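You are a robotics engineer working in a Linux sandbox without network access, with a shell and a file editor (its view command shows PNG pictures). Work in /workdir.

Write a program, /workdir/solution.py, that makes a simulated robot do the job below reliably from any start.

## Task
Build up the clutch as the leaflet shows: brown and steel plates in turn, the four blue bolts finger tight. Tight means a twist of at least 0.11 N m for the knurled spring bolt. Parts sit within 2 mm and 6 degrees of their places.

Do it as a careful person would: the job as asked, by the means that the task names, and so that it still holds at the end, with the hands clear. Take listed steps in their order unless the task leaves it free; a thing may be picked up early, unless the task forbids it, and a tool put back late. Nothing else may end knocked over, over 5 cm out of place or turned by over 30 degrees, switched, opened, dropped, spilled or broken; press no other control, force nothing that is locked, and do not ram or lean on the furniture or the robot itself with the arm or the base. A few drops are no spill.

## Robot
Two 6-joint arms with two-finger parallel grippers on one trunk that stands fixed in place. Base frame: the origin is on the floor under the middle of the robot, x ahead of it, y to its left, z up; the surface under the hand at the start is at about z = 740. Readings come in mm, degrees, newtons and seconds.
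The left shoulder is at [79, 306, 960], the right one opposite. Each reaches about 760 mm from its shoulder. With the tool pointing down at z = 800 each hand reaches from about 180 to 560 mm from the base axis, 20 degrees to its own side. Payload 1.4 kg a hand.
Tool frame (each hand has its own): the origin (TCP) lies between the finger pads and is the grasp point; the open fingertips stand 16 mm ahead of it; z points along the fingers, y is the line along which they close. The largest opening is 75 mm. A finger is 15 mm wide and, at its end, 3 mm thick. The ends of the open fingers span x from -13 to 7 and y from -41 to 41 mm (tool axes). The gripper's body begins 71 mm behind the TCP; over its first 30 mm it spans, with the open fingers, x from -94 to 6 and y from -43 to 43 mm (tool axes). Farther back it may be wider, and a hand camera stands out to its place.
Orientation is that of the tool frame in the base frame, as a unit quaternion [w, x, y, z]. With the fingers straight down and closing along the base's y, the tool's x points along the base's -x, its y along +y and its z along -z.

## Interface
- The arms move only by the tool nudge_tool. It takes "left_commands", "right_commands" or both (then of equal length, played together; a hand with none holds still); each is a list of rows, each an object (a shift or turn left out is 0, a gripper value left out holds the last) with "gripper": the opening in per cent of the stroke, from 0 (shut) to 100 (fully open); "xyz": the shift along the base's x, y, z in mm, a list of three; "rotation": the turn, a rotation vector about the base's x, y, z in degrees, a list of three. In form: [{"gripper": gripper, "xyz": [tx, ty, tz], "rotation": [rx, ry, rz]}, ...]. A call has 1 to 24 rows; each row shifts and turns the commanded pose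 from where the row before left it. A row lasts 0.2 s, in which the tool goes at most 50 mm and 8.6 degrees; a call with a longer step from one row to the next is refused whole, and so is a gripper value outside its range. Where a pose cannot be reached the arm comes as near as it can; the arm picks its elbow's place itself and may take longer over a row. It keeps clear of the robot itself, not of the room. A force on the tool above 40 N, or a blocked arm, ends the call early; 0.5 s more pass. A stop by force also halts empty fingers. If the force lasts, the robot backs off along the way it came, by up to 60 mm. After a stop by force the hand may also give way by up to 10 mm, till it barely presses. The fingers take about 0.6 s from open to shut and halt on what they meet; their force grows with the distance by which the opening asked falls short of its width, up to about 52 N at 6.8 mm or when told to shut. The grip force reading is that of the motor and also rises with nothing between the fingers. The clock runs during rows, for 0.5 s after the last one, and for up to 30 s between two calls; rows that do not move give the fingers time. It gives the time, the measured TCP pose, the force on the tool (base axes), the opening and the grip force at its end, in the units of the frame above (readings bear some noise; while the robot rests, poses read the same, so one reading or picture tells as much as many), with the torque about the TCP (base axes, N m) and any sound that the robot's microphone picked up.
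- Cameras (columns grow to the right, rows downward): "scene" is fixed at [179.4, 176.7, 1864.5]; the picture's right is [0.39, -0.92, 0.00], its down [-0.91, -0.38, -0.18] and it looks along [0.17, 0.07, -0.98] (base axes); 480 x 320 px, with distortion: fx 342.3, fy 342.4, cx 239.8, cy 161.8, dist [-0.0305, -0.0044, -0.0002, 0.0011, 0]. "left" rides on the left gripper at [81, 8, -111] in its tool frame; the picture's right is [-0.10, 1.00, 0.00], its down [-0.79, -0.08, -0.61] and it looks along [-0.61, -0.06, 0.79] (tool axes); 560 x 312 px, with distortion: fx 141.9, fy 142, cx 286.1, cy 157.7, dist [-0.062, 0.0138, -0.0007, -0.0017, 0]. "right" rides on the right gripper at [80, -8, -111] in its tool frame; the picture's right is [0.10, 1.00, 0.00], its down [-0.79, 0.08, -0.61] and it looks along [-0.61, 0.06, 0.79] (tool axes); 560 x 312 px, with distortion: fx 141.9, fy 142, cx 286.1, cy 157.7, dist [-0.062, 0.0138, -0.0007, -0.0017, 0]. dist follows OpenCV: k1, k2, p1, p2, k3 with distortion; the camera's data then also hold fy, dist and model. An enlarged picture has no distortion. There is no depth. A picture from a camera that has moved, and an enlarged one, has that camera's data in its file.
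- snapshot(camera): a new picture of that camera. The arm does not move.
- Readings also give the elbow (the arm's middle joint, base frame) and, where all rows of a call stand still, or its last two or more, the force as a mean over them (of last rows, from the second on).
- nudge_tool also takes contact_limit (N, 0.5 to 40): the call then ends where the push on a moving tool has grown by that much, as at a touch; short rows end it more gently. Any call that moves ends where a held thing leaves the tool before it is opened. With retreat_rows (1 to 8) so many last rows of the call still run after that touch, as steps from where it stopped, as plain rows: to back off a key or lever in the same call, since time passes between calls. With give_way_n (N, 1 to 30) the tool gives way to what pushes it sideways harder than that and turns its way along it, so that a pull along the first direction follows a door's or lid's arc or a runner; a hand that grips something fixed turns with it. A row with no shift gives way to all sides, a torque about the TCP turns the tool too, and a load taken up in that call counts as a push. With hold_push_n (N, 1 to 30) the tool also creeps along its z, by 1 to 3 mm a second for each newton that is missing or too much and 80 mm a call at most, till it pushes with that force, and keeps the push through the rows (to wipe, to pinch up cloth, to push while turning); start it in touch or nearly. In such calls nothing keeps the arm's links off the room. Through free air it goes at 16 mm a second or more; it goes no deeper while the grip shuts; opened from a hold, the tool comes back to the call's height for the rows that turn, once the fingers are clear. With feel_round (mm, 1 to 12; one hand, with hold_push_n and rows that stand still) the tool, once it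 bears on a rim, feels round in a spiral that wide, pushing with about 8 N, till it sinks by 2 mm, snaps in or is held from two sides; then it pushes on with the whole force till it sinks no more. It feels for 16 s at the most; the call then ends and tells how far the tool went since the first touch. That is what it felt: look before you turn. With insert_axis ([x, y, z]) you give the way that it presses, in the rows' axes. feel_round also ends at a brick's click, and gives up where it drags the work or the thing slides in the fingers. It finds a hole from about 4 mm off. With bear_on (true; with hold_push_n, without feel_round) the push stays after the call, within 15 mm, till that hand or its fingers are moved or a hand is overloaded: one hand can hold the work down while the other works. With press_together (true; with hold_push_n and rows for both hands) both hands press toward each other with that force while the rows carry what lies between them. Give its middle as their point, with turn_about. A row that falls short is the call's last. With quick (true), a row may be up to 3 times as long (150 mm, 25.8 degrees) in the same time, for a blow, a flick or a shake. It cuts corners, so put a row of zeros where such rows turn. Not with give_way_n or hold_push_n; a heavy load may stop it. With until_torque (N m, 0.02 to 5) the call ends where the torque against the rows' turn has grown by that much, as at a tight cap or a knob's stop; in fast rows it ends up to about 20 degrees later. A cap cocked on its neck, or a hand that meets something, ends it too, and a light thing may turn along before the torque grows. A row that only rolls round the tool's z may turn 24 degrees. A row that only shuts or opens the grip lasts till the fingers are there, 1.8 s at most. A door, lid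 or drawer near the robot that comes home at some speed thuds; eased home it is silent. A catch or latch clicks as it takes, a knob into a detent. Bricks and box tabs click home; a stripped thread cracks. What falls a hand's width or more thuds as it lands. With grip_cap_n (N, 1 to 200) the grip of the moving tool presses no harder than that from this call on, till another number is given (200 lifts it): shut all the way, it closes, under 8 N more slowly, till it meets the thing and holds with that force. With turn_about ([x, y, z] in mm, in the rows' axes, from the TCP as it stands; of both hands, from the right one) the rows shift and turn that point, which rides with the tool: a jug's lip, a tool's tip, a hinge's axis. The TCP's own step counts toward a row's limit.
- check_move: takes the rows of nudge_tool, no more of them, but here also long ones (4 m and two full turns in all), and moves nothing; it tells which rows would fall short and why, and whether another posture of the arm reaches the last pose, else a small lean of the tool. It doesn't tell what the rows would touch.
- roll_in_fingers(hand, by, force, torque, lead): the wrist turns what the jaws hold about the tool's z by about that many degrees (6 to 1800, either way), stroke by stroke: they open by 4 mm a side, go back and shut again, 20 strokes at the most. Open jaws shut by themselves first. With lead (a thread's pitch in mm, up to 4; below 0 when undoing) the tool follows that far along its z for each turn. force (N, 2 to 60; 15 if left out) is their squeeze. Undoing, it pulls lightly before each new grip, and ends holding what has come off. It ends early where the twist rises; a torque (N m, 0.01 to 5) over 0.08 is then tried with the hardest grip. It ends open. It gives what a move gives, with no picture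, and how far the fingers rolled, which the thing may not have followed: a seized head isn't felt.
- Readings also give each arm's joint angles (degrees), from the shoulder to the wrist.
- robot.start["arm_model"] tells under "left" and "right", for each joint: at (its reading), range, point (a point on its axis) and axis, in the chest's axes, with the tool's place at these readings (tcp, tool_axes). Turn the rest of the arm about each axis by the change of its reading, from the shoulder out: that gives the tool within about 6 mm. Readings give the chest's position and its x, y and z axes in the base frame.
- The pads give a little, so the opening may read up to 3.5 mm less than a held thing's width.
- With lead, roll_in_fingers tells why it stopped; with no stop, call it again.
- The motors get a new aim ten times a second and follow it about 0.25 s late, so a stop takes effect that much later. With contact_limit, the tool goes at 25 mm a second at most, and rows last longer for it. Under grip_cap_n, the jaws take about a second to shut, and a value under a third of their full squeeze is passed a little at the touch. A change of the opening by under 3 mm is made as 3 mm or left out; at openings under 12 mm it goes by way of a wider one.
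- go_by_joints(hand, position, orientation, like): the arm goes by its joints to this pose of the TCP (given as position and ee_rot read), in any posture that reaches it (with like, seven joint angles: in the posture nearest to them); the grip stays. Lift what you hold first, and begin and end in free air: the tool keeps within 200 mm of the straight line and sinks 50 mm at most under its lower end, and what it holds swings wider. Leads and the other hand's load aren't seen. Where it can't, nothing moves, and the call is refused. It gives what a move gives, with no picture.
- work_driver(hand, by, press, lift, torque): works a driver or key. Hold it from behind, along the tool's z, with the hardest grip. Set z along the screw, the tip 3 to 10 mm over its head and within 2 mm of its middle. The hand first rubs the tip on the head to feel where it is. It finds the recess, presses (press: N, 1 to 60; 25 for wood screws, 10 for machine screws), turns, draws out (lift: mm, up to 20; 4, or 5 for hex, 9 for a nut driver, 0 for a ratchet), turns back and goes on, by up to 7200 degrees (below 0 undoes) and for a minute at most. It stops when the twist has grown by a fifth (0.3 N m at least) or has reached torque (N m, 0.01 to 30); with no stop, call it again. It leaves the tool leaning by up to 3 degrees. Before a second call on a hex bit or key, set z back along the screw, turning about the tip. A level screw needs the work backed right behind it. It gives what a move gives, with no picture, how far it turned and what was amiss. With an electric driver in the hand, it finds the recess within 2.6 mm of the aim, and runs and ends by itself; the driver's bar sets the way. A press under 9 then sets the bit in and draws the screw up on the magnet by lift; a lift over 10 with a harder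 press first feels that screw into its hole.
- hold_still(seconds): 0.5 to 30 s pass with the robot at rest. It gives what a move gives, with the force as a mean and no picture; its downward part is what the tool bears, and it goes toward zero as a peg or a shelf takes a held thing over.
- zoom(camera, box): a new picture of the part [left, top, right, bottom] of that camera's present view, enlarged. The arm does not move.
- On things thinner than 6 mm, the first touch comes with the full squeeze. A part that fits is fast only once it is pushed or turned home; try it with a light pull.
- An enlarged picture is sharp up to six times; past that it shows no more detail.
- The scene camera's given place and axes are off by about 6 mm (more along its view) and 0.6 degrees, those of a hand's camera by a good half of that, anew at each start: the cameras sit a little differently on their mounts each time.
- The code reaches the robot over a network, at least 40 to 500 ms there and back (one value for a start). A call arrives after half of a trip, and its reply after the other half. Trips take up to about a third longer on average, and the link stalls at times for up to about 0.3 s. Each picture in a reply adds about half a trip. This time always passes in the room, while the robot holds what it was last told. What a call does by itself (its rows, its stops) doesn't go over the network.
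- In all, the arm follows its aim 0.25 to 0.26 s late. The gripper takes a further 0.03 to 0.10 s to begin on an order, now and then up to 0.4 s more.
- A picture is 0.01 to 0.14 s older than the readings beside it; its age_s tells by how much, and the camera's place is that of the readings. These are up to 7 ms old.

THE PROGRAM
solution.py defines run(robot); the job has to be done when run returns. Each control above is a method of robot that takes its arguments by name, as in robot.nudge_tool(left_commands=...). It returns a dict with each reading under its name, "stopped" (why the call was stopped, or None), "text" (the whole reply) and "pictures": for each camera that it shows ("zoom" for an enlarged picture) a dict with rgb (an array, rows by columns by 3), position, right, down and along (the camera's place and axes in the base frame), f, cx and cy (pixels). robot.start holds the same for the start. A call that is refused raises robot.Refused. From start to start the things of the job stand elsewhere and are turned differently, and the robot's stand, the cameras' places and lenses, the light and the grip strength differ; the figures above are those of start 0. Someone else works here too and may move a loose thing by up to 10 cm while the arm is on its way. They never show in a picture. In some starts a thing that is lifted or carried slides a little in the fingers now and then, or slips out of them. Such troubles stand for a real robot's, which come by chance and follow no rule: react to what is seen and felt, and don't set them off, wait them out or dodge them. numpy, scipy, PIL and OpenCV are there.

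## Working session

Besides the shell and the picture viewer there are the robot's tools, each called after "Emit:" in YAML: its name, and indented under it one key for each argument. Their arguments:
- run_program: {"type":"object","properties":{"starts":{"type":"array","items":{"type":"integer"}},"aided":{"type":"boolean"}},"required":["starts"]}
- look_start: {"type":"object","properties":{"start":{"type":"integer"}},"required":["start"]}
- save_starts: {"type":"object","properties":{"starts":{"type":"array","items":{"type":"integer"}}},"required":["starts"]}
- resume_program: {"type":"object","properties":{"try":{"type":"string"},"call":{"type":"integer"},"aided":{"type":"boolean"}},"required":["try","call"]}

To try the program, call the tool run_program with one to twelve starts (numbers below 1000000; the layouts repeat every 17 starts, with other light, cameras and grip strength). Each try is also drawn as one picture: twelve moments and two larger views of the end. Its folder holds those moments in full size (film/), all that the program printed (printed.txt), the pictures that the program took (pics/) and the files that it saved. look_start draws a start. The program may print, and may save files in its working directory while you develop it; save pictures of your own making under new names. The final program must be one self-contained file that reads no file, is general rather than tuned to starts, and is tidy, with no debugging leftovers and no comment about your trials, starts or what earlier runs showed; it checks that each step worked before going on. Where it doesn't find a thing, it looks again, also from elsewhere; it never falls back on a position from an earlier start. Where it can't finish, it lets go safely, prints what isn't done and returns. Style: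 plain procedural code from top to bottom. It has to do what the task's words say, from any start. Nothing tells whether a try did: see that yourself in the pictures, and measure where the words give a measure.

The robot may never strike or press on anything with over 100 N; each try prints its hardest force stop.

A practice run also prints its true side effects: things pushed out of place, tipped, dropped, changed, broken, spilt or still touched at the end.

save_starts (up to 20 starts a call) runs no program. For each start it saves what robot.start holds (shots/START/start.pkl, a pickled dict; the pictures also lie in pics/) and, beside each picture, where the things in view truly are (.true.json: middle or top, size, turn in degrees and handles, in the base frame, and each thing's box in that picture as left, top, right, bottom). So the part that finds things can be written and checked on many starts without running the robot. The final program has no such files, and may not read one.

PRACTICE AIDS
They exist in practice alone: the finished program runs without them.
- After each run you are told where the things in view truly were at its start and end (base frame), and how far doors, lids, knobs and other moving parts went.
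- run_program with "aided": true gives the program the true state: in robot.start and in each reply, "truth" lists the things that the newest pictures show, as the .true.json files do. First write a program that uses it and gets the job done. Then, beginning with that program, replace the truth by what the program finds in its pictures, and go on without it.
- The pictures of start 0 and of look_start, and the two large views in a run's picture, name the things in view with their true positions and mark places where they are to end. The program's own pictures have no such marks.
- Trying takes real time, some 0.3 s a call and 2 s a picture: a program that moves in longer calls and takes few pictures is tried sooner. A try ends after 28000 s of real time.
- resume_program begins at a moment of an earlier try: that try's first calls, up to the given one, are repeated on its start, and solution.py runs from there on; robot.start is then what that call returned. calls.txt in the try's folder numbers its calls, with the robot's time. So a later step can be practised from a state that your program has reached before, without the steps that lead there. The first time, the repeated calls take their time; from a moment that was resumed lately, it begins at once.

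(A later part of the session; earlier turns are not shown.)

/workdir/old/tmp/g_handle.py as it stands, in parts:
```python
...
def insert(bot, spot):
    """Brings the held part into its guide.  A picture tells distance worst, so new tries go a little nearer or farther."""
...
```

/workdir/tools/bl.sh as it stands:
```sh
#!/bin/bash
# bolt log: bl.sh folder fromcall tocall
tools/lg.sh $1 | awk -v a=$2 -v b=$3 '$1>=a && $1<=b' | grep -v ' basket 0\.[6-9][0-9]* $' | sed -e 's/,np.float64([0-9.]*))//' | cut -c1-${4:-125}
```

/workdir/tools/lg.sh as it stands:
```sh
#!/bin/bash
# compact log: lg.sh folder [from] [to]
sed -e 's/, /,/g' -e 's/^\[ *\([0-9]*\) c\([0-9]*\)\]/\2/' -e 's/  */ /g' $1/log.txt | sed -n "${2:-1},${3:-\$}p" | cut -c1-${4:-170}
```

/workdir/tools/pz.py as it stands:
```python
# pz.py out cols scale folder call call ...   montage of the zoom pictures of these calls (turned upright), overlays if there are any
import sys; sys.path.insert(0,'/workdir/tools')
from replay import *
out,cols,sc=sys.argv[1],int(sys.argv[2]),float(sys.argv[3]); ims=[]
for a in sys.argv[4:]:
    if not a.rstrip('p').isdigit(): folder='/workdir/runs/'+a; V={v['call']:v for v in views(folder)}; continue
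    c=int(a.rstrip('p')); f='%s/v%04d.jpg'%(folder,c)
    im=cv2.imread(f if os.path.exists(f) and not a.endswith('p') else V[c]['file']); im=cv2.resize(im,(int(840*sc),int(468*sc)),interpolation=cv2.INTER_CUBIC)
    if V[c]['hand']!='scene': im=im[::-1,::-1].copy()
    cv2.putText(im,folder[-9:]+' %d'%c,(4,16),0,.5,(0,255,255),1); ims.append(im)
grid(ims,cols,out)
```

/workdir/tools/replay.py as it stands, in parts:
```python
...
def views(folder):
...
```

```bash
cd /workdir; tools/bl.sh runs/030_start23 780 925 | grep -vE 'held|  stroke|back|bolt 0\.[6-9]|bolt 1.0| basket| part|steer 3.5' | head -70
```

```text
780 firm 14 4 head 67.09 twist -0.01 0.05 17.7 56.9 [6.3,-0.29,-0.89] 1.52
781 firm 14 5 head 67.09 twist -0.02 0.07 17.7 56.6 [8.74,1.42,-0.5] 2.11
784 firm 15 2 head 66.7 twist -0.01 0.07 17.7 56.6 [5.2,-4.49,-1.66] 2.16
785 firm 15 3 head 66.7 twist -0.01 0.07 17.7 56.4 [3.92,-1.31,-2.46] 1.25
786 firm 15 4 head 66.7 twist 0.02 0.08 17.7 57.7 [5.6,0.41,-1.99] 1.42
787 firm 15 5 head 66.7 twist 0.01 0.05 17.7 56.9 [8.34,2.42,-1.7] 1.96
790 firm 16 2 head 66.31 twist -0.01 0.06 17.7 57.2 [6.0,-3.99,-0.66] 2.3
791 firm 16 3 head 66.31 twist 0.16 0.23 17.7 57.1 [4.92,-1.31,-1.66] 2.13
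798 firm 17 2 head 66.12 twist 0.47 0.53 17.7 56.9 [6.6,-4.29,0.64] 3.68
805 SEAT bolt 0.18 [-0.32,0.18,-0.16,-0.01,-0.08,-0.0]
805 HANG bolt 0.48 [1.19,6.51,13.84,-0.07,10.49,0.01]
807 SEAT bolt 0.12 [0.1,0.36,-0.14,-0.18,0.06,0.0]
807 HANG bolt 0.0 [3.38,-0.34,13.43,-0.0,9.0,0.0]
809 SEAT bolt 0.11 [-0.26,-0.05,-0.33,0.08,-0.28,-0.0]
809 HANG bolt 0.51 [6.87,3.38,11.28,4.11,7.78,-0.2]
811 SEAT bolt 0.22 [0.04,-0.63,0.54,0.07,0.18,0.0]
811 HANG bolt 0.52 [2.59,-4.51,12.15,1.29,11.21,-0.08]
813 SEAT bolt 0.44 [0.33,0.7,-0.13,-0.18,0.09,0.0]
813 HANG bolt 0.0 [1.24,-1.02,3.94,-6.0,0.0,-0.0]
814 NOT SEATED bolt
815 TRUE bolt [521.0,238.0] -26.0 []
815 DONE 18 bolt real 4450 cpu 159
815 plan left bolt 12 -16.85 13.91
817 green tray 0.99 ([-2.27,1.06,1.49,0.49,-0.08,-0.14]
818 find left {'bolt': (2,[0.97,0.86,0.33])}
818 found bolt [-0.33,-0.26,1.72,-0.04,-0.76,0.14] 2 True
818 plan left bolt 12 -16.88 14.32
820 steer 0.0 aside [-1.81,-2.36,0.08] above 18.31 turn 0.92 pressed 0.0
822 steer 0.0 aside [-1.92,1.48,0.08] above 0.46 turn 0.92 pressed 0.0
824 steer 0.0 aside [0.37,0.58,-0.02] above 0.85 turn 0.91 pressed 0.0
825 grip 17.7 57.3 [-0.61,-0.41,-0.83,0.07,0.91,-0.08]
827 bring left bolt 355 1.56 [5.9,40.23,83.03,45.31,90.41,2.3]
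836 lower -2.5 aside [-0.39,0.36,0.01] above -2.29 turn 0.41 [-1.1,-0.6,2.1]
838 lower -5.5 aside [-0.65,0.6,0.02] above -5.87 turn 0.32 [0.5,-0.6,2.0]
841 stroke 12 70 70
852 steer 0.0 aside [-1.4,-0.31,-0.02] above 14.67 turn 0.9 pressed 0.0
854 steer 0.0 aside [-0.15,3.03,0.08] above 2.09 turn 1.19 pressed 0.0
856 steer 0.0 aside [1.05,0.49,0.02] above 0.79 turn 1.11 pressed 0.0
857 stroke 0 head 65.9 twist 0.11 0.07 18.0 20.9 [-5.14,4.8,0.73]
859 bolt 0.12 [0.01,-0.02,65.91]
860 firm 1 2 head 66.0 twist -0.04 0.06 13.0 0.0 [-1.19,1.45,-4.52] 0.6
861 firm 1 3 head 66.0 twist -0.05 0.06 13.0 0.8 [-4.65,3.62,-3.54] 1.9
862 firm 1 4 head 66.0 twist -0.04 0.04 13.0 0.2 [-5.63,5.7,-1.13] 2.46
863 firm 1 5 head 66.0 twist -0.09 0.03 13.0 0.1 [-3.04,4.2,-1.57] 1.74
865 bolt 0.11 [0.01,-0.01,66.04]
866 firm 2 2 head 66.0 twist -0.04 0.06 13.0 0.0 [-0.99,1.65,-4.72] 0.67
867 firm 2 3 head 66.0 twist -0.07 0.04 13.0 0.3 [-4.55,4.52,-3.54] 1.89
868 firm 2 4 head 66.0 twist -0.06 0.05 13.0 0.0 [-5.73,6.7,-0.93] 2.52
869 firm 2 5 head 66.0 twist -0.1 -0.01 12.7 0.1 [-2.74,4.5,-0.47] 1.65
871 bolt 0.12 [0.02,-0.02,66.45]
873 bolt 0.11 [0.01,-0.01,66.49]
874 firm 3 2 head 66.0 twist -0.04 0.06 12.7 0.0 [-0.49,1.75,-2.92] 0.83
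875 firm 3 3 head 66.0 twist -0.04 0.07 13.0 0.1 [-4.35,3.82,-3.24] 1.98
876 firm 3 4 head 66.0 twist -0.08 0.06 12.7 0.1 [-5.93,6.4,-1.53] 2.73
877 firm 3 5 head 66.0 twist -0.06 0.05 12.7 0.1 [-3.14,4.3,-1.37] 1.58
879 bolt 0.12 [0.02,-0.04,66.3]
880 firm 4 2 head 66.0 twist -0.03 0.08 12.7 0.0 [-1.59,1.65,-4.12] 0.85
881 firm 4 3 head 66.0 twist -0.05 0.05 12.7 0.3 [-4.45,3.72,-3.54] 1.85
882 firm 4 4 head 66.0 twist -0.02 0.05 12.7 0.1 [-5.53,6.3,-1.13] 2.67
883 firm 4 5 head 66.0 twist -0.04 0.03 12.7 0.2 [-3.04,4.7,-1.17] 1.82
885 bolt 0.09 [0.02,-0.01,66.85]
886 firm 5 2 head 66.0 twist -0.04 0.06 12.7 0.1 [-1.09,1.35,-4.42] 0.81
887 firm 5 3 head 66.0 twist -0.04 0.08 12.7 0.6 [-4.95,4.12,-4.24] 1.95
888 firm 5 4 head 66.0 twist -0.04 0.04 12.7 0.1 [-5.93,5.8,-1.33] 2.62
889 firm 5 5 head 66.0 twist -0.03 0.04 12.7 0.0 [-2.64,3.9,-0.97] 1.85
891 bolt 0.11 [-0.0,0.01,66.6]
892 firm 6 2 head 66.0 twist -0.06 0.04 12.7 0.1 [-0.49,1.75,-4.72] 0.71
893 firm 6 3 head 66.0 twist -0.04 0.08 12.7 0.3 [-4.95,4.12,-4.04] 2.0
894 firm 6 4 head 66.0 twist -0.05 0.03 12.7 0.0 [-5.93,6.6,-1.83] 2.61
895 firm 6 5 head 66.0 twist -0.01 0.07 12.7 0.0 [-2.64,4.7,-0.97] 1.95
```

View /workdir/runs/030_start23/film.png

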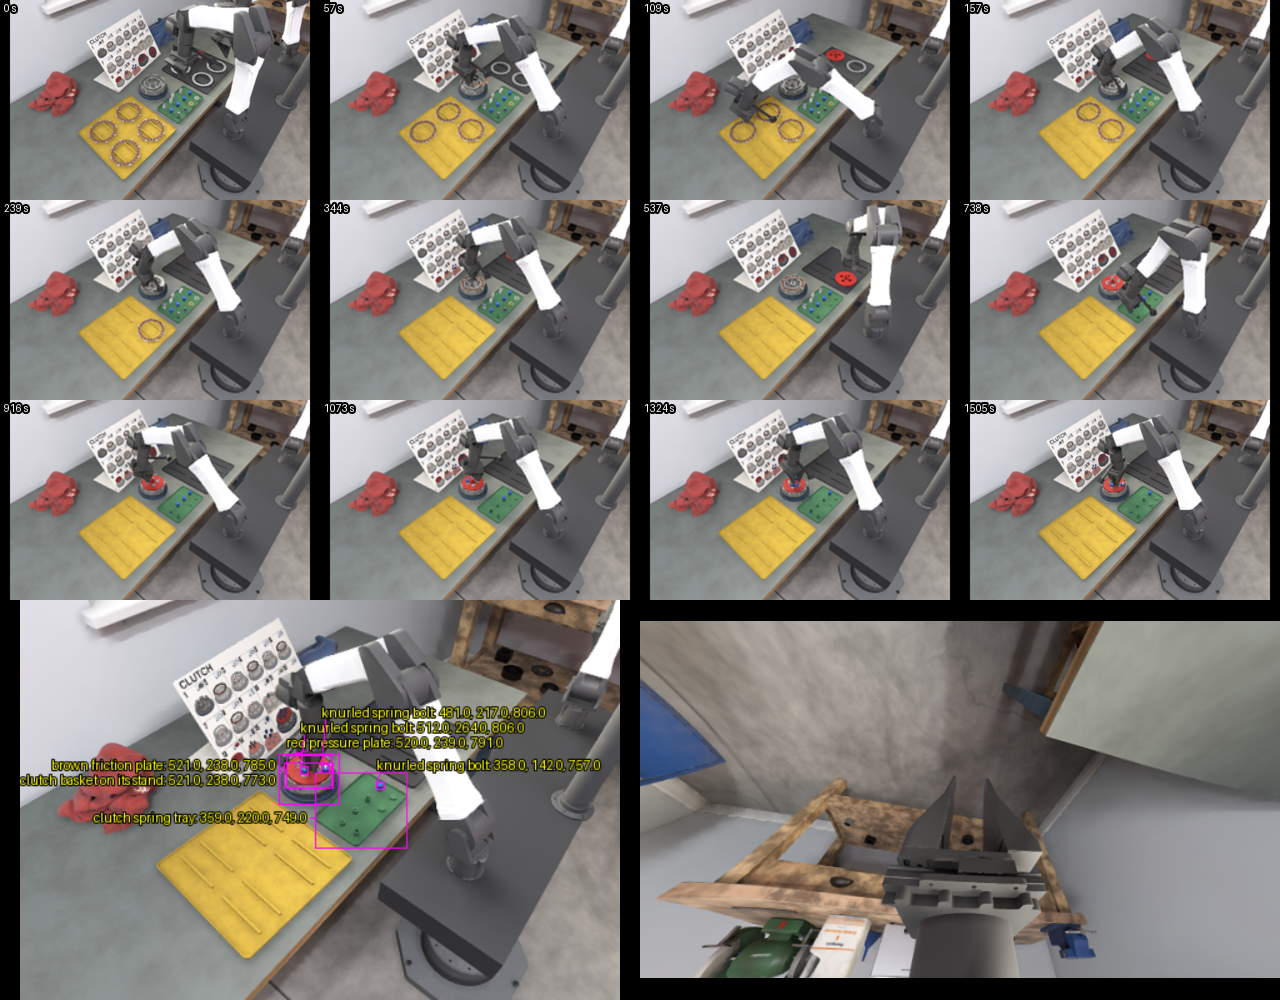

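```bash
cd /workdir; tools/bl.sh runs/030_start23 712 779 | grep -vE 'held| part|steer 3.5' | head -70; python3 - <<'E'
import pickle,sys
sys.path.insert(0,'tools')
import numpy as np
f=open('runs/030_start23/views.pkl','rb'); out=[]
try:
    while True:
        v=pickle.load(f)
        if 715<v['call']<815:
            T=v['shift']@v['places']['basket'][0]; out.append((v['call'],*T[:2,3].round(0).astype(int).tolist(),int(round(np.degrees(np.arctan2(T[1,0],T[0,0]))))))
except EOFError: pass
print(out)
E
```

```text
714 bolt 1.0 [0.13,-0.0,72.46]
714 stroke 12 70 70
716 basket 0.97 ([-1.59,4.0,0.33,1.04,0.44,-0.11]
718 basket 0.98 ([1.88,-0.85,0.56,-0.29,-0.36,0.25]
720 basket 1.0 ([1.96,-1.31,0.65,-0.22,-0.51,0.01]
722 basket 0.99 ([0.86,0.52,-0.77,-0.06,-0.33,0.01]
724 basket 0.97 ([1.23,1.3,-0.41,0.36,-0.29,-0.11]
725 steer 0.0 aside [-1.16,-0.15,-0.01] above 17.99 turn 0.71 pressed 0.0
727 steer 0.0 aside [1.57,3.12,0.09] above 0.94 turn 1.43 pressed 0.0
729 steer 0.0 aside [0.9,0.01,0.01] above 0.36 turn 0.2 pressed 0.0
730 stroke 0 head 72.46 twist 0.07 0.05 18.0 15.8 [0.69,-0.82,-0.66]
732 bolt 0.93 [0.1,0.06,72.11]
732 back [-1.05,-2.34,-0.07] -1.02 [0.0,0.0,0.0]
733 stroke 1 head 72.09 twist 0.04 0.03 18.0 21.4 [0.5,0.07,-1.39]
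735 bolt 0.91 [0.1,0.08,71.7]
735 back [-0.8,-1.21,-0.04] -0.8 [-1.03,1.47,0.76]
736 stroke 2 head 71.7 twist 0.05 0.03 18.0 19.9 [0.42,0.07,-1.4]
738 bolt 0.91 [0.09,0.09,71.36]
738 back [-0.59,0.48,0.01] -2.12 [-1.47,2.39,1.34]
740 bolt 0.92 [0.09,0.08,71.35]
740 back [-0.24,0.06,-0.0] -1.66 [-0.97,2.58,2.82]
741 stroke 3 head 71.34 twist 0.01 0.01 18.0 17.2 [0.24,-0.74,-1.34]
742 back [0.12,0.38,0.01] -0.06 [-0.85,2.7,3.99]
743 stroke 4 head 70.96 twist 0.03 0.02 18.0 21.4 [0.05,-0.25,-1.25]
744 back [0.88,0.03,0.01] 1.84 [-0.67,2.49,4.02]
745 stroke 5 head 70.57 twist 0.09 0.07 18.0 15.6 [0.27,-0.05,0.34]
747 bolt 0.92 [0.06,0.04,70.25]
747 back [-0.96,-0.07,-0.01] 0.4 [-0.97,1.95,2.73]
748 stroke 6 head 70.21 twist 0.06 0.05 18.0 16.0 [0.29,-0.16,-0.91]
749 back [-0.27,-0.48,-0.01] 0.21 [-0.67,2.55,2.45]
750 stroke 7 head 69.82 twist 0.06 0.06 18.0 15.8 [0.3,-0.47,-1.52]
751 back [-0.01,0.41,0.01] -2.52 [-0.86,2.88,2.32]
753 bolt 0.88 [0.11,0.08,69.39]
753 back [0.17,-0.22,-0.0] -1.57 [-0.61,2.74,4.08]
754 stroke 8 head 69.41 twist 0.1 0.09 18.6 26.1 [0.12,-1.38,-2.41]
756 bolt 0.9 [0.11,0.1,69.05]
756 back [-0.35,0.5,0.01] -1.63 [-0.8,2.71,5.18]
757 stroke 9 head 69.04 twist 0.07 0.06 18.3 24.7 [0.34,-0.98,-2.33]
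758 back [-0.05,-0.27,-0.01] -0.43 [-0.38,2.75,6.31]
759 stroke 10 head 68.65 twist 0.05 0.05 18.0 21.5 [1.24,-1.68,-1.1]
760 back [8.77,-17.08,-0.35] -4.24 [-0.52,2.87,6.62]
762 basket 0.21 ([-10.49,3.59,-2.25,-1.0,2.35,1.67]
762 back [-3.1,0.84,-0.0] 2.43 [-12.0,3.74,9.83]
763 stroke 11 head 68.26 twist 0.07 0.04 17.1 4.8 [8.34,3.32,3.3]
765 basket 0.29 ([3.57,16.81,-16.81,4.03,-3.74,-0.57]
765 back [-7.09,2.82,0.02] 0.59 [-10.38,5.3,8.13]
767 basket 0.24 ([-8.24,9.04,-8.18,1.7,2.64,1.76]
767 back [1.47,0.4,0.02] 3.86 [-6.14,8.55,7.71]
769 basket 0.29 ([-11.12,1.67,-1.23,-2.2,1.97,-0.28]
769 back [1.2,0.09,0.01] 0.99 [-6.43,7.52,4.99]
770 stroke 12 head 67.87 twist 0.12 0.09 18.0 20.7 [8.34,1.52,0.5]
772 basket 0.32 ([-9.53,4.59,-1.99,-1.0,1.11,1.71]
772 back [-2.9,-0.27,-0.03] -3.89 [-6.81,6.76,4.29]
774 basket 0.24 ([-8.74,5.91,-3.17,-0.14,2.01,1.93]
774 back [-0.99,0.04,-0.01] -1.41 [-5.93,8.6,7.03]
775 stroke 13 head 67.48 twist 0.12 0.09 18.0 21.4 [8.64,2.32,-1.1]
777 basket 0.28 ([1.09,15.99,-15.69,4.37,-2.78,0.09]
777 back [0.91,-0.06,0.01] 0.28 [-5.55,9.18,8.02]
778 firm 14 2 head 67.09 twist -0.03 0.01 17.7 56.9 [6.2,-4.09,-0.46] 2.04
779 firm 14 3 head 67.09 twist 0.0 0.06 17.7 57.0 [5.12,-1.81,-1.06] 1.59
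[(716, 531, 236, 9), (718, 528, 240, 9), (720, 530, 239, 9), (722, 533, 238, 9), (724, 533, 239, 9), (725, 534, 240, 9), (727, 534, 240, 9), (729, 535, 239, 9), (732, 534, 238, 9), (735, 534, 238, 9), (738, 534, 239, 9), (740, 535, 239, 9), (747, 535, 239, 9), (753, 535, 239, 9), (756, 535, 239, 9), (762, 535, 239, 9), (765, 535, 239, 9), (767, 535, 239, 9), (769, 535, 239, 9), (772, 535, 239, 9), (774, 535, 239, 9), (777, 535, 239, 9), (783, 535, 239, 9), (789, 535, 239, 9), (793, 535, 239, 9), (795, 535, 239, 9), (797, 535, 239, 9), (800, 535, 239, 9), (802, 535, 239, 9), (804, 535, 239, 9), (805, 535, 239, 9), (807, 519, 243, 17), (809, 516, 244, 17), (811, 519, 242, 21), (813, 513, 244, 21)]
```

```bash
cd /workdir; tools/bl.sh runs/030_start26 585 640 | grep -vE 'held| part|steer 3.5|bolt 0\.[6-9]' | cut -c1-105 | head -40; echo; tools/bl.sh runs/030_start31 665 700 | grep -vE 'held| part|steer 3.5|bolt 0\.[6-9]'| cut -c1-105 | head -30
```

```text
586 lower -2.5 aside [-1.01,-0.65,0.07] above -0.92 turn 0.83 [1.1,-1.2,1.4]
588 lower -5.5 aside [-1.29,0.38,0.1] above -4.28 turn 0.98 [0.0,0.0,2.4]
591 bolt 1.0 [0.1,-0.12,72.45]
591 stroke 44 60 60
593 basket 0.83 ([4.88,-7.36,2.94,-1.55,-0.72,0.26]
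595 basket 0.9 ([-0.91,1.49,-5.43,1.19,0.05,-0.12]
597 basket 0.95 ([-0.05,4.36,-1.42,0.93,0.45,0.22]
599 basket 0.74 ([-2.88,2.49,0.77,0.53,0.91,0.03]
601 basket 0.76 ([-7.26,3.02,-1.46,0.38,2.08,-0.06]
602 basket 0.27 ([0.38,-6.58,10.5,-0.43,-0.26,0.11]
603 basket 0.55 ([16.94,-3.2,6.47,1.66,-1.6,1.14]
603 steer 0.0 aside [-5.68,10.82,1.35] above 5.69 turn 2.23 pressed 0.0
604 TEXT left hand out of reach,approached as far as the arm can: row 2 (row 2: the arm can't take that p
605 basket 0.26 ([8.1,6.5,-3.3,1.6,-0.99,0.48]
606 basket 0.76 ([-13.2,1.77,-6.44,-1.87,1.69,-1.72]
606 steer 0.0 aside [0.42,-1.39,-0.18] above 25.7 turn 1.67 pressed 2.76
608 basket 0.24 ([8.78,-1.58,-7.65,-1.44,-0.03,-0.6]
609 basket 0.5 ([33.47,3.62,-1.01,4.34,-4.32,6.14]
609 TROUBLE bolt the basket is lost from sight
611 stroke 44 60 60
613 basket 0.85 ([9.31,-14.2,1.12,-2.42,-1.83,-0.09]
615 basket 0.91 ([0.42,0.7,-4.41,1.13,-0.08,-0.17]
617 basket 0.93 ([-0.24,5.4,-1.04,0.97,0.54,0.31]
619 basket 0.75 ([-2.66,2.45,0.18,0.54,0.86,-0.09]
621 basket 0.73 ([-1.12,-1.27,5.04,-0.25,0.91,-0.01]
622 steer 0.0 aside [-0.48,3.77,0.37] above 3.14 turn 0.33 pressed 0.0
624 steer 0.0 aside [-1.92,2.91,0.34] above 5.89 turn 0.96 pressed 4.0
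626 steer 0.0 aside [0.78,-0.47,-0.07] above 1.29 turn 1.4 pressed 0.0
627 stroke 0 head 72.52 twist 0.06 0.06 18.0 14.7 [1.87,-1.29,-0.62]
629 basket 0.25 ([6.64,0.15,-8.23,-1.37,0.31,-0.91]
629 back [-4.53,2.6,0.4] -5.51 [0.0,0.0,0.0]
631 basket 0.31 ([-4.14,7.51,-11.71,-1.71,1.36,-0.34]
631 back [-0.45,2.98,0.31] -5.16 [3.48,1.13,3.58]
633 back [-1.08,3.67,0.39] 0.3 [5.23,-0.04,6.98]
635 basket 0.53 ([9.41,4.2,-1.69,1.14,-0.34,0.85]
635 back [-14.77,16.74,2.11] -3.6 [7.64,-1.2,6.5]
637 back [-0.52,-3.46,-0.26] -1.17 [12.0,-1.39,7.54]
638 STOP stopped in row 13 (left hand): the force on the tool passed its limit at 40 N (the readings are 
638 TROUBLE bolt the left arm stopped: stopped in row 13 (left hand): the force on the tool passed its li
640 basket 0.29 ([8.02,5.57,2.29,5.11,-2.2,-0.2]

667 bolt 1.0 [0.09,-0.09,72.52]
667 stroke 52 55 55
669 basket 0.86 ([2.17,-5.6,0.34,-1.3,-0.63,-0.03]
671 basket 0.85 ([0.42,-0.74,-1.39,0.71,0.02,0.22]
673 basket 0.91 ([-0.46,3.06,-0.54,0.79,0.47,0.3]
675 basket 0.83 ([-2.81,2.96,0.58,0.55,0.75,-0.02]
677 basket 0.86 ([-1.39,-0.27,4.47,0.11,0.6,-0.36]
678 steer 0.0 aside [0.58,-0.49,-0.05] above 11.88 turn 1.06 pressed 0.0
680 steer 0.0 aside [-1.88,2.82,0.25] above 0.9 turn 1.34 pressed 0.0
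682 steer 0.0 aside [-0.76,1.51,0.13] above -1.85 turn 0.27 pressed 0.0
684 steer 0.0 aside [-0.81,-0.07,0.01] above 0.0 turn 0.16 pressed 0.0
685 stroke 0 head 72.52 twist 0.07 0.06 18.0 15.9 [0.97,-2.14,-0.42]
687 back [-17.71,23.51,1.57] -8.55 [0.0,0.0,0.0]
689 basket 0.27 ([-9.54,-8.51,5.78,-0.82,-0.21,-0.53]
689 back [-25.24,39.48,2.64] -31.82 [12.0,-8.34,4.88]
691 basket 0.51 ([-4.64,5.51,-5.52,0.6,0.42,-1.36]
691 back [4.34,-19.49,-1.31] 13.86 [12.0,-12.0,12.0]
693 basket 0.41 ([11.78,-3.91,4.59,0.06,-0.92,-0.36]
693 back [-11.56,19.16,1.28] -5.71 [2.71,-1.56,3.22]
695 basket 0.33 ([-3.88,6.23,11.08,1.18,0.21,0.38]
695 back [-25.43,38.77,2.59] -32.87 [12.0,-9.34,6.32]
696 stroke 1 head 72.23 twist 0.14 0.02 16.8 1.5 [-0.92,7.96,-10.43]
697 STOP stopped in row 14 (left hand): the force on the tool passed its limit at 40 N (the readings are 
697 TROUBLE bolt the left arm stopped: stopped in row 14 (left hand): the force on the tool passed its li
699 bolt 1.0 [0.04,0.21,71.81]
699 stroke 48 50 50
```

```bash
cd /workdir; for s in 5 18 19 20 24 25 26 27 31 33; do echo "== $s: $(tools/lg.sh runs/030_start$s | grep -E '^[0-9]+ stroke [0-9]+ [0-9]' | awk '{printf "%s:(%s,%s,%s) ", $1,$3,$4,$5}') strokes $(grep -c 'stroke.*head' runs/030_start$s/log.txt) backs $(grep -c ' back ' runs/030_start$s/log.txt) firm $(grep -c ' firm ' runs/030_start$s/log.txt)"; done;  tools/bl.sh runs/030_start19 690 790 | grep -vE 'held| part|steer 3.5|bolt 0\.[6-9]'| cut -c1-105 | head -48
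```

```text
== 5: 601:(12,70,70) 727:(12,70,70) 820:(12,70,70)  strokes 30 backs 47 firm 22
== 18: 631:(12,70,70) 742:(12,70,70) 855:(12,70,70)  strokes 41 backs 64 firm 28
== 19: 673:(44,55,55)  strokes 27 backs 99 firm 16
== 20: 582:(12,70,70) 757:(12,70,70)  strokes 26 backs 58 firm 33
== 24: 552:(24,70,70) 651:(12,70,70) 753:(12,70,70)  strokes 33 backs 48 firm 20
== 25: 583:(20,70,70) 685:(12,70,70) 785:(12,70,70)  strokes 39 backs 48 firm 23
== 26: 591:(44,60,60) 611:(44,60,60) 671:(36,65,65) 796:(24,70,70)  strokes 30 backs 46 firm 10
== 27: 781:(12,70,70) 877:(12,70,70) 979:(12,70,70)  strokes 33 backs 43 firm 20
== 31: 667:(52,55,55) 699:(48,50,50)  strokes 28 backs 95 firm 0
== 33: 740:(52,35,35)  strokes 34 backs 102 firm 7
691 back [-17.27,24.34,-1.08] -6.68 [0.0,0.0,0.0]
693 back [-17.08,23.54,-1.16] -5.28 [12.0,-7.11,5.44]
695 back [-17.2,23.43,-1.19] -4.89 [12.0,-12.0,9.94]
697 back [-17.29,23.47,-1.22] -4.89 [12.0,-12.0,12.0]
699 back [-17.33,23.45,-1.22] -4.73 [12.0,-12.0,12.0]
700 stroke 1 head 72.33 twist 0.18 0.06 18.3 13.0 [-3.27,5.45,-6.51]
702 back [-16.98,25.39,-1.32] -7.16 [12.0,-12.0,12.0]
704 back [-17.04,25.1,-1.29] -6.82 [12.0,-12.0,12.0]
706 back [0.3,-11.6,0.37] 9.79 [12.0,-12.0,12.0]
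708 basket 0.52 ([-10.16,-1.82,2.01,-1.26,1.0,-1.93]
708 back [6.02,-11.45,0.5] 6.41 [7.2,-5.45,4.89]
710 basket 0.55 ([-0.9,0.47,-0.72,0.27,1.26,0.86]
710 back [-1.74,-2.74,0.04] -0.35 [-0.84,-1.26,0.05]
711 stroke 2 head 72.01 twist 0.14 0.08 18.5 13.6 [0.62,-2.05,-2.0]
713 back [-16.98,24.66,-1.07] -6.72 [-0.93,1.01,0.26]
715 back [-17.03,24.12,-1.19] -5.33 [12.0,-6.4,5.72]
717 back [-17.15,23.91,-1.24] -4.82 [12.0,-12.0,10.28]
719 back [-17.24,23.74,-1.23] -4.65 [12.0,-12.0,12.0]
721 back [-18.07,21.23,-1.88] -1.71 [12.0,-12.0,12.0]
722 stroke 3 head 71.74 twist 0.1 0.07 16.2 0.0 [13.81,-7.55,4.77]
723 TEXT left hand out of reach,approached as far as the arm can: row 1 (row 1: the arm can't take that p
724 back [0.89,-21.26,0.56] 4.89 [12.0,-12.0,12.0]
726 back [-6.6,11.16,-0.46] -12.0 [3.01,-0.13,8.19]
728 back [-2.68,3.19,-0.16] -9.32 [11.25,-3.91,12.0]
730 back [-2.74,2.34,-0.14] -9.59 [12.0,-4.68,12.0]
732 back [-1.99,1.33,-0.09] -9.13 [12.0,-4.93,12.0]
733 TEXT left hand out of reach,approached as far as the arm can: row 5 (row 5: the arm can't take that p
733 stroke 4 head 71.69 twist 0.13 0.11 19.0 19.1 [14.8,1.85,8.03]
734 back [-11.79,11.1,-0.62] -7.86 [12.0,-4.9,12.0]
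736 back [-16.73,8.41,-0.61] -6.75 [12.0,-6.58,12.0]
738 back [-16.43,8.41,-0.61] -6.85 [12.0,-4.74,12.0]
740 back [-16.27,8.44,-0.6] -6.84 [12.0,-3.02,12.0]
742 back [-16.01,8.45,-0.59] -7.03 [12.0,-1.39,12.0]
743 stroke 5 head 71.68 twist 0.09 0.08 16.0 0.0 [-4.7,-2.95,0.93]
745 basket 0.45 ([11.29,6.42,-0.05,0.66,0.78,-0.24]
745 back [-16.73,-24.21,0.19] -1.13 [12.0,0.14,12.0]
747 basket 0.47 ([11.96,7.97,-0.42,0.77,0.71,-0.82]
747 back [-16.46,-22.43,0.16] -0.43 [11.97,12.0,12.0]
749 basket 0.5 ([8.16,11.8,-1.94,1.48,-0.57,-0.46]
749 back [-16.6,-22.27,0.15] -0.41 [12.0,12.0,12.0]
751 basket 0.47 ([12.13,8.18,-0.61,0.71,0.72,-0.81]
751 back [-15.9,-22.72,0.18] -0.43 [12.0,12.0,12.0]
753 basket 0.5 ([8.03,11.88,-2.01,1.48,-0.61,-0.35]
753 back [-16.27,-22.66,0.17] -0.16 [12.0,12.0,12.0]
754 stroke 6 head 71.38 twist 0.1 0.09 16.0 0.0 [-4.51,-2.25,0.74]
756 back [-37.54,11.24,-1.39] -16.7 [12.0,12.0,12.0]
758 back [-38.83,13.45,-1.46] -17.26 [12.0,12.0,12.0]
760 back [-39.0,13.84,-1.5] -18.5 [12.0,12.0,12.0]
```

```bash
cd /workdir; tools/bl.sh runs/030_start19 673 691 | cut -c1-110; python3 tools/pz.py /tmp/m.png 3 0.6 030_start19 683 688 691 695 708 710
```

```text
673 bolt 0.6 [0.02,-0.08,72.76]
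673 stroke 44 55 55
675 basket 0.76 ([-1.5,0.97,-3.54,0.11,0.11,-0.23]
677 basket 0.78 ([-0.85,-2.82,3.19,-0.0,-0.11,-0.11]
679 basket 0.92 ([0.29,0.43,0.92,-0.01,-0.05,0.29]
681 basket 0.87 ([-0.75,-0.84,-1.95,-0.06,0.27,-0.05]
683 basket 0.77 ([-0.79,0.57,-1.39,0.06,0.19,-0.08]
684 steer 0.0 aside [-0.06,-0.71,0.01] above 17.01 turn 0.9 pressed 0.0
686 steer 0.0 aside [-2.65,2.15,-0.1] above 0.2 turn 1.12 pressed 0.0
688 steer 0.0 aside [0.49,0.42,0.0] above 0.61 turn 1.01 pressed 0.0
689 stroke 0 head 72.76 twist 0.12 0.07 18.8 18.2 [-0.06,-0.96,-2.34]
691 bolt 0.82 [0.04,-0.06,72.36]
691 back [-17.27,24.34,-1.08] -6.68 [0.0,0.0,0.0]
```

View /tmp/m.png

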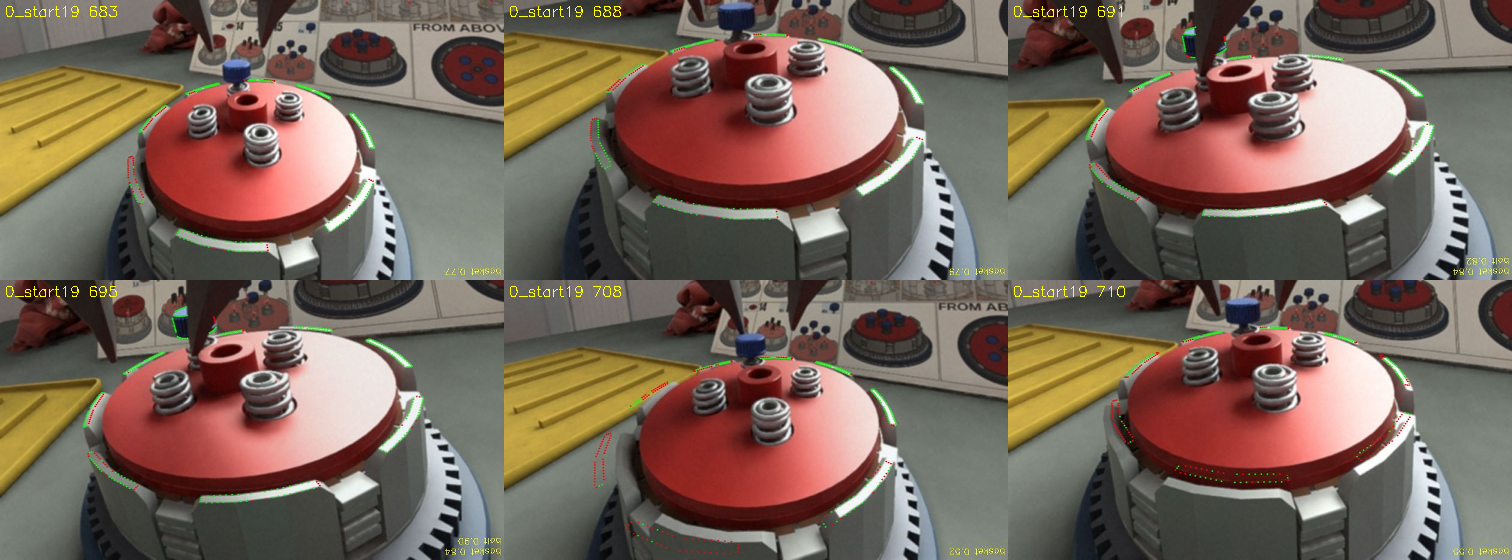

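```bash
cd /workdir; tools/bl.sh runs/030_start21 321 400 | grep -vE ' part' | cut -c1-105 | head -42; python3 tools/pz.py /tmp/m.png 3 0.6 030_start21 339 341 343 345 347 349
```

```text
322 green tray 0.71 ([16.94,4.52,-6.8,0.42,-0.02,0.08]
323 find left {'needle b': (1,[1.0,0.0]),'washer': (0,[0.17,0.16]),'spring': (0,[0.26]),'bolt': (2,[1.0,0
323 found needle bearing [-15.65,-4.47,5.93,-0.44,-0.54,0.0] 3 True
323 plan left needle bearing 48 -43.78 203.16
325 green tray 0.78 ([-1.87,-1.67,-1.61,-0.55,-1.18,-0.86]
326 find left {'needle b': (1,[1.0,0.0]),'washer': (0,[0.26,0.2]),'spring': (0,[0.27,0.22]),'bolt': (0,[0
326 found needle bearing [2.39,-0.75,2.59,-0.04,1.51,0.01] 1 True
326 plan left needle bearing 52 -29.64 175.77
328 steer 0.0 aside [0.34,-4.29,0.12] above 12.02 turn 1.2 pressed 0.0
330 steer 0.0 aside [5.12,-1.29,0.06] above 0.06 turn 0.9 pressed 0.0
332 steer 0.0 aside [-0.15,2.44,-0.08] above -0.54 turn 0.88 pressed 0.0
334 steer 0.0 aside [1.07,-0.4,0.02] above -0.07 turn 1.1 pressed 0.0
335 grip 24.4 54.0 [-0.67,0.9,-0.03,-0.58,-0.78,-0.51]
337 held 0.83 [0.37,0.16,0.31,0.65,0.74,0.0] 24.4
337 bring left needle bearing 0 93.88 [11.13,58.31,69.95,2.44,72.31,-12.43]
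339 basket 0.91 ([-0.45,0.05,-2.32,0.03,0.25,-0.02]
340 held 0.85 [0.35,0.07,0.24,0.64,0.99,0.0] 24.4
342 held 0.92 [0.28,0.02,0.45,0.6,0.62,0.0] 24.4
342 steer 3.5 aside [-0.57,-0.93,0.04] above 11.78 turn 0.46 pressed 0.0
344 held 0.86 [0.2,-0.1,0.48,0.88,0.71,0.0] 24.4
344 steer 3.5 aside [0.12,-1.13,0.03] above 4.7 turn 0.22 pressed 0.0
346 held 0.95 [0.33,0.13,0.49,1.09,0.4,0.0] 24.4
346 steer 3.5 aside [-0.66,-1.13,0.04] above 3.46 turn 0.72 pressed 0.0
348 held 0.81 [0.06,-0.02,0.45,0.76,0.67,0.0] 24.4
348 steer 3.5 aside [0.5,0.28,-0.01] above 4.1 turn 0.39 pressed 0.0
350 lower -2.5 aside [3.23,0.57,-0.07] above 2.35 turn 1.66 [-4.0,1.2,4.3]
352 held 0.83 [0.0,-0.13,0.49,0.95,0.71,0.0] 24.4
352 steer 3.5 aside [0.42,-1.27,0.03] above 4.32 turn 0.5 pressed 0.0
354 held 0.94 [0.42,0.08,0.49,0.87,0.37,0.0] 24.4
354 steer 3.5 aside [0.52,0.42,-0.02] above 3.21 turn 0.55 pressed 0.0
356 lower -2.5 aside [2.68,1.08,-0.07] above 2.2 turn 1.79 [-0.7,0.4,3.6]
358 held 0.88 [0.1,-0.06,0.47,0.92,0.66,0.0] 24.4
358 steer 3.5 aside [-1.32,-0.29,0.03] above 3.89 turn 0.64 pressed 0.0
360 held 0.92 [0.13,-0.07,0.49,1.06,0.61,0.0] 24.4
360 steer 3.5 aside [-1.21,-0.39,0.03] above 3.66 turn 0.76 pressed 0.0
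362 held 0.92 [0.19,-0.03,0.49,1.12,0.52,0.0] 24.4
362 steer 3.5 aside [-0.92,0.02,0.01] above 3.48 turn 0.6 pressed 0.0
364 held 0.77 [0.27,0.02,0.45,1.08,0.72,0.0] 24.4
364 steer 3.5 aside [0.03,0.88,-0.03] above 2.83 turn 0.5 pressed 0.0
366 lower -2.5 aside [3.32,1.14,-0.09] above 2.09 turn 1.52 [-5.4,1.5,4.6]
368 held 0.9 [0.16,-0.03,0.44,0.93,0.68,0.0] 24.4
368 steer 3.5 aside [-0.06,0.17,-0.0] above 3.66 turn 0.33 pressed 0.0Traceback (most recent call last):
  File "/workdir/tools/pz.py", line 8, in <module>
    im=cv2.imread(f if os.path.exists(f) and not a.endswith('p') else V[c]['file']); im=cv2.resize(im,(int(840*sc),int(468*sc)),interpolation=cv2.INTER_CUBIC)
                                                                      ~^^^
KeyError: 341
```

View /tmp/m.png

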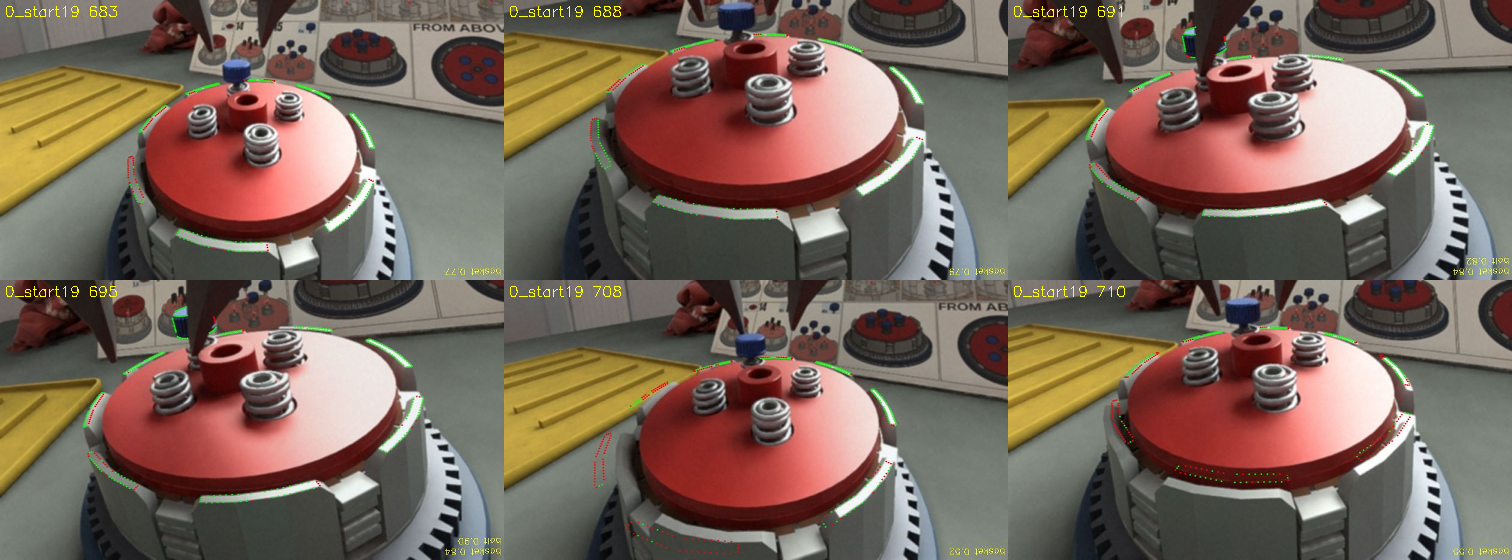

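```bash
cd /workdir; python3 tools/pz.py /tmp/m.png 2 0.7 030_start21 340 348p 350p 366; tools/bl.sh runs/030_start21 321 710 | grep -E 'lower|bring' | awk '{print $1,$3,$5,$7}' | head -24 | tr '\n' ';'
```

```text
337 left bearing 93.88;350 -2.5 [3.23,0.57,-0.07] 2.35;356 -2.5 [2.68,1.08,-0.07] 2.2;366 -2.5 [3.32,1.14,-0.09] 2.09;370 -2.5 [3.61,0.84,-0.08] 2.29;376 -2.5 [1.04,0.86,-0.04] 2.04;382 -2.5 [4.41,1.56,-0.11] 2.0;388 -2.5 [3.03,0.3,-0.06] 2.16;394 -2.5 [4.01,1.17,-0.1] 2.15;404 -2.5 [0.34,0.63,-0.02] 2.05;414 -2.5 [4.32,1.33,-0.1] 1.54;416 left bearing 94.9;427 -2.5 [2.37,0.82,-0.06] 2.02;433 -2.5 [2.27,0.5,-0.05] 2.06;439 -2.5 [3.67,0.88,-0.08] 2.11;443 -2.5 [3.71,0.46,-0.07] 2.21;451 -2.5 [0.96,0.24,-0.02] 1.91;457 -2.5 [3.5,0.9,-0.08] 1.86;463 -2.5 [4.26,1.04,-0.1] 2.27;469 -2.5 [2.93,0.57,-0.06] 1.85;475 -2.5 [0.6,0.15,-0.01] 1.94;481 -2.5 [4.33,1.43,-0.11] 1.56;483 left bearing 94.12;494 -2.5 [3.36,0.1,-0.05] 2.04;
```

View /tmp/m.png

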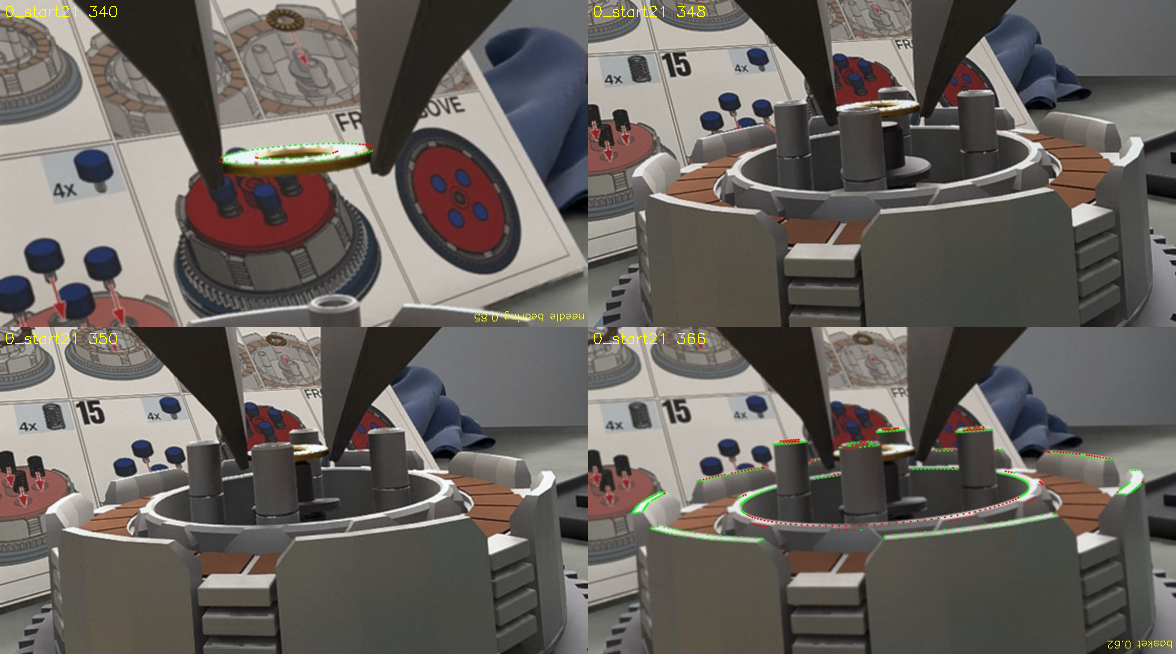

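```bash
cd /workdir; cat tools/replay.py; cat tools/pz.py; cat > /tmp/f1.py <<'E'
import sys; sys.path.insert(0,'/workdir/tools')
from replay import *
E
python3 /tmp/f1.py
```

```text
import sys,json,time; sys.path.insert(0,'/workdir/tools')
from dev import *
def load_all():
    G=load_src(*[os.path.basename(f)[:-3] for f in sorted(glob.glob('/workdir/src/[a-y]*_*.py'))]); G['say']=G['draw']=lambda *a,**k:None; return G
def views(folder):
    f=open(folder+'/views.pkl','rb'); V=[]
    while True:
        try: V.append(pickle.load(f))
        except EOFError: break
    Z=sorted(glob.glob(folder+'/pics/*_zoom.png'),key=lambda p:int(os.path.basename(p).split('_')[0]))
    L={}
    for l in open(folder+'/log.txt'):
        try: c=int(l.split('c')[1].split(']')[0])
        except: continue
        L.setdefault(c,[]).append(l.split(']',1)[1].strip())
    for v in V:
        if v['n']<=len(Z): v['file']=Z[v['n']-1]
        v['log']=L.get(v['call'],[]); v['next']=L.get(v['call']+1,[]); v['folder']=folder
    return [v for v in V if 'file' in v]
def rebuild(G,v):
    p=json.load(open(v['file'][:-3]+'json')); p['rgb']=cv2.imread(v['file'])[:,:,::-1]
    hand=v['hand']; held=v['held'] and {**v['held'],'part':G['KINDS'][v['name']]}
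    bot={'mount':{hand:v['mount']},'pose':{hand:v['pose']},'opening':{hand:v['opening']},'held':{hand:held},'solids':v['solids']}
    bot.update({'shift':{hand:v['shift']},'places':v['places']} if 'shift' in v else {'shift':{hand:np.eye(4)},'places':{'basket':[v['basket']]}})
    view={'image':G['softened'](p['rgb']),'f':p['f'],'centre':np.array([p['cx'],p['cy']]),'camera':v['camera'],'slopes':{},'hidden':G['covering'](bot,hand)}
    return bot,view,p
def show(G,view,shape,T,label='',sc=1.5,im=None):
    E,px,n=G['edges_in_view'](view,T,G['visible'](view,shape,T))
    if im is None: im=cv2.resize(np.clip(view['image'],0,255).astype(np.uint8)[:,:,::-1],None,fx=sc,fy=sc,interpolation=cv2.INTER_CUBIC)
    if len(E):
        off,st=G['match_edges'](view,px,n,E[:,6:],2)
        for u,o,s in zip(px,off,st): cv2.circle(im,tuple(np.round(((u+.5)*sc-.5)*8).astype(int)),6,(0,255,0) if s>0 and abs(o)<1 else (0,0,255),-1,cv2.LINE_AA,3)
    cv2.putText(im,label,(4,16),0,.5,(0,255,255),1); return im
def tiles_at(G,V,last):
    """panorama made of the consecutive tiles that end at call `last`, with a bot"""
    vs=[v for v in V if v['call']<=last]; out=[vs.pop()]
    P=lambda v:json.load(open(v['file'][:-3]+'json'))
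    while vs and vs[-1]['call']==out[-1]['call']-1 and not vs[-1]['log']: out.append(vs.pop())
    T=[]
    for v in out[::-1]:
        bot,view,p=rebuild(G,v); T.append({**view,'image':p['rgb']})
    size=np.array(T[0]['image'].shape[1::-1],float); f=np.median([t['f'] for t in T])
    corners=np.array([(c-t['centre'])*f/t['f'] for t in T for c in (0,size)]); centre,(w,h)=-corners.min(0),np.ptp(corners,axis=0).astype(int)
    image=np.full((h,w,3),90,np.uint8)
    for t in T:
        s=f/t['f']; cv2.warpAffine(np.ascontiguousarray(t['image'],np.uint8),np.c_[s*np.eye(2),centre-s*t['centre']],(w,h),image,cv2.INTER_LINEAR,cv2.BORDER_TRANSPARENT)
    bot['steps']=G['STEPS'][v['step']:]
    return bot,{**T[0],'image':image,'f':f,'centre':centre}
# pz.py out cols scale folder call call ...   montage of the zoom pictures of these calls (turned upright), overlays if there are any
import sys; sys.path.insert(0,'/workdir/tools')
from replay import *
out,cols,sc=sys.argv[1],int(sys.argv[2]),float(sys.argv[3]); ims=[]
for a in sys.argv[4:]:
    if not a.rstrip('p').isdigit(): folder='/workdir/runs/'+a; V={v['call']:v for v in views(folder)}; continue
    c=int(a.rstrip('p')); f='%s/v%04d.jpg'%(folder,c)
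    im=cv2.imread(f if os.path.exists(f) and not a.endswith('p') else V[c]['file']); im=cv2.resize(im,(int(840*sc),int(468*sc)),interpolation=cv2.INTER_CUBIC)
    if V[c]['hand']!='scene': im=im[::-1,::-1].copy()
    cv2.putText(im,folder[-9:]+' %d'%c,(4,16),0,.5,(0,255,255),1); ims.append(im)
grid(ims,cols,out)
```

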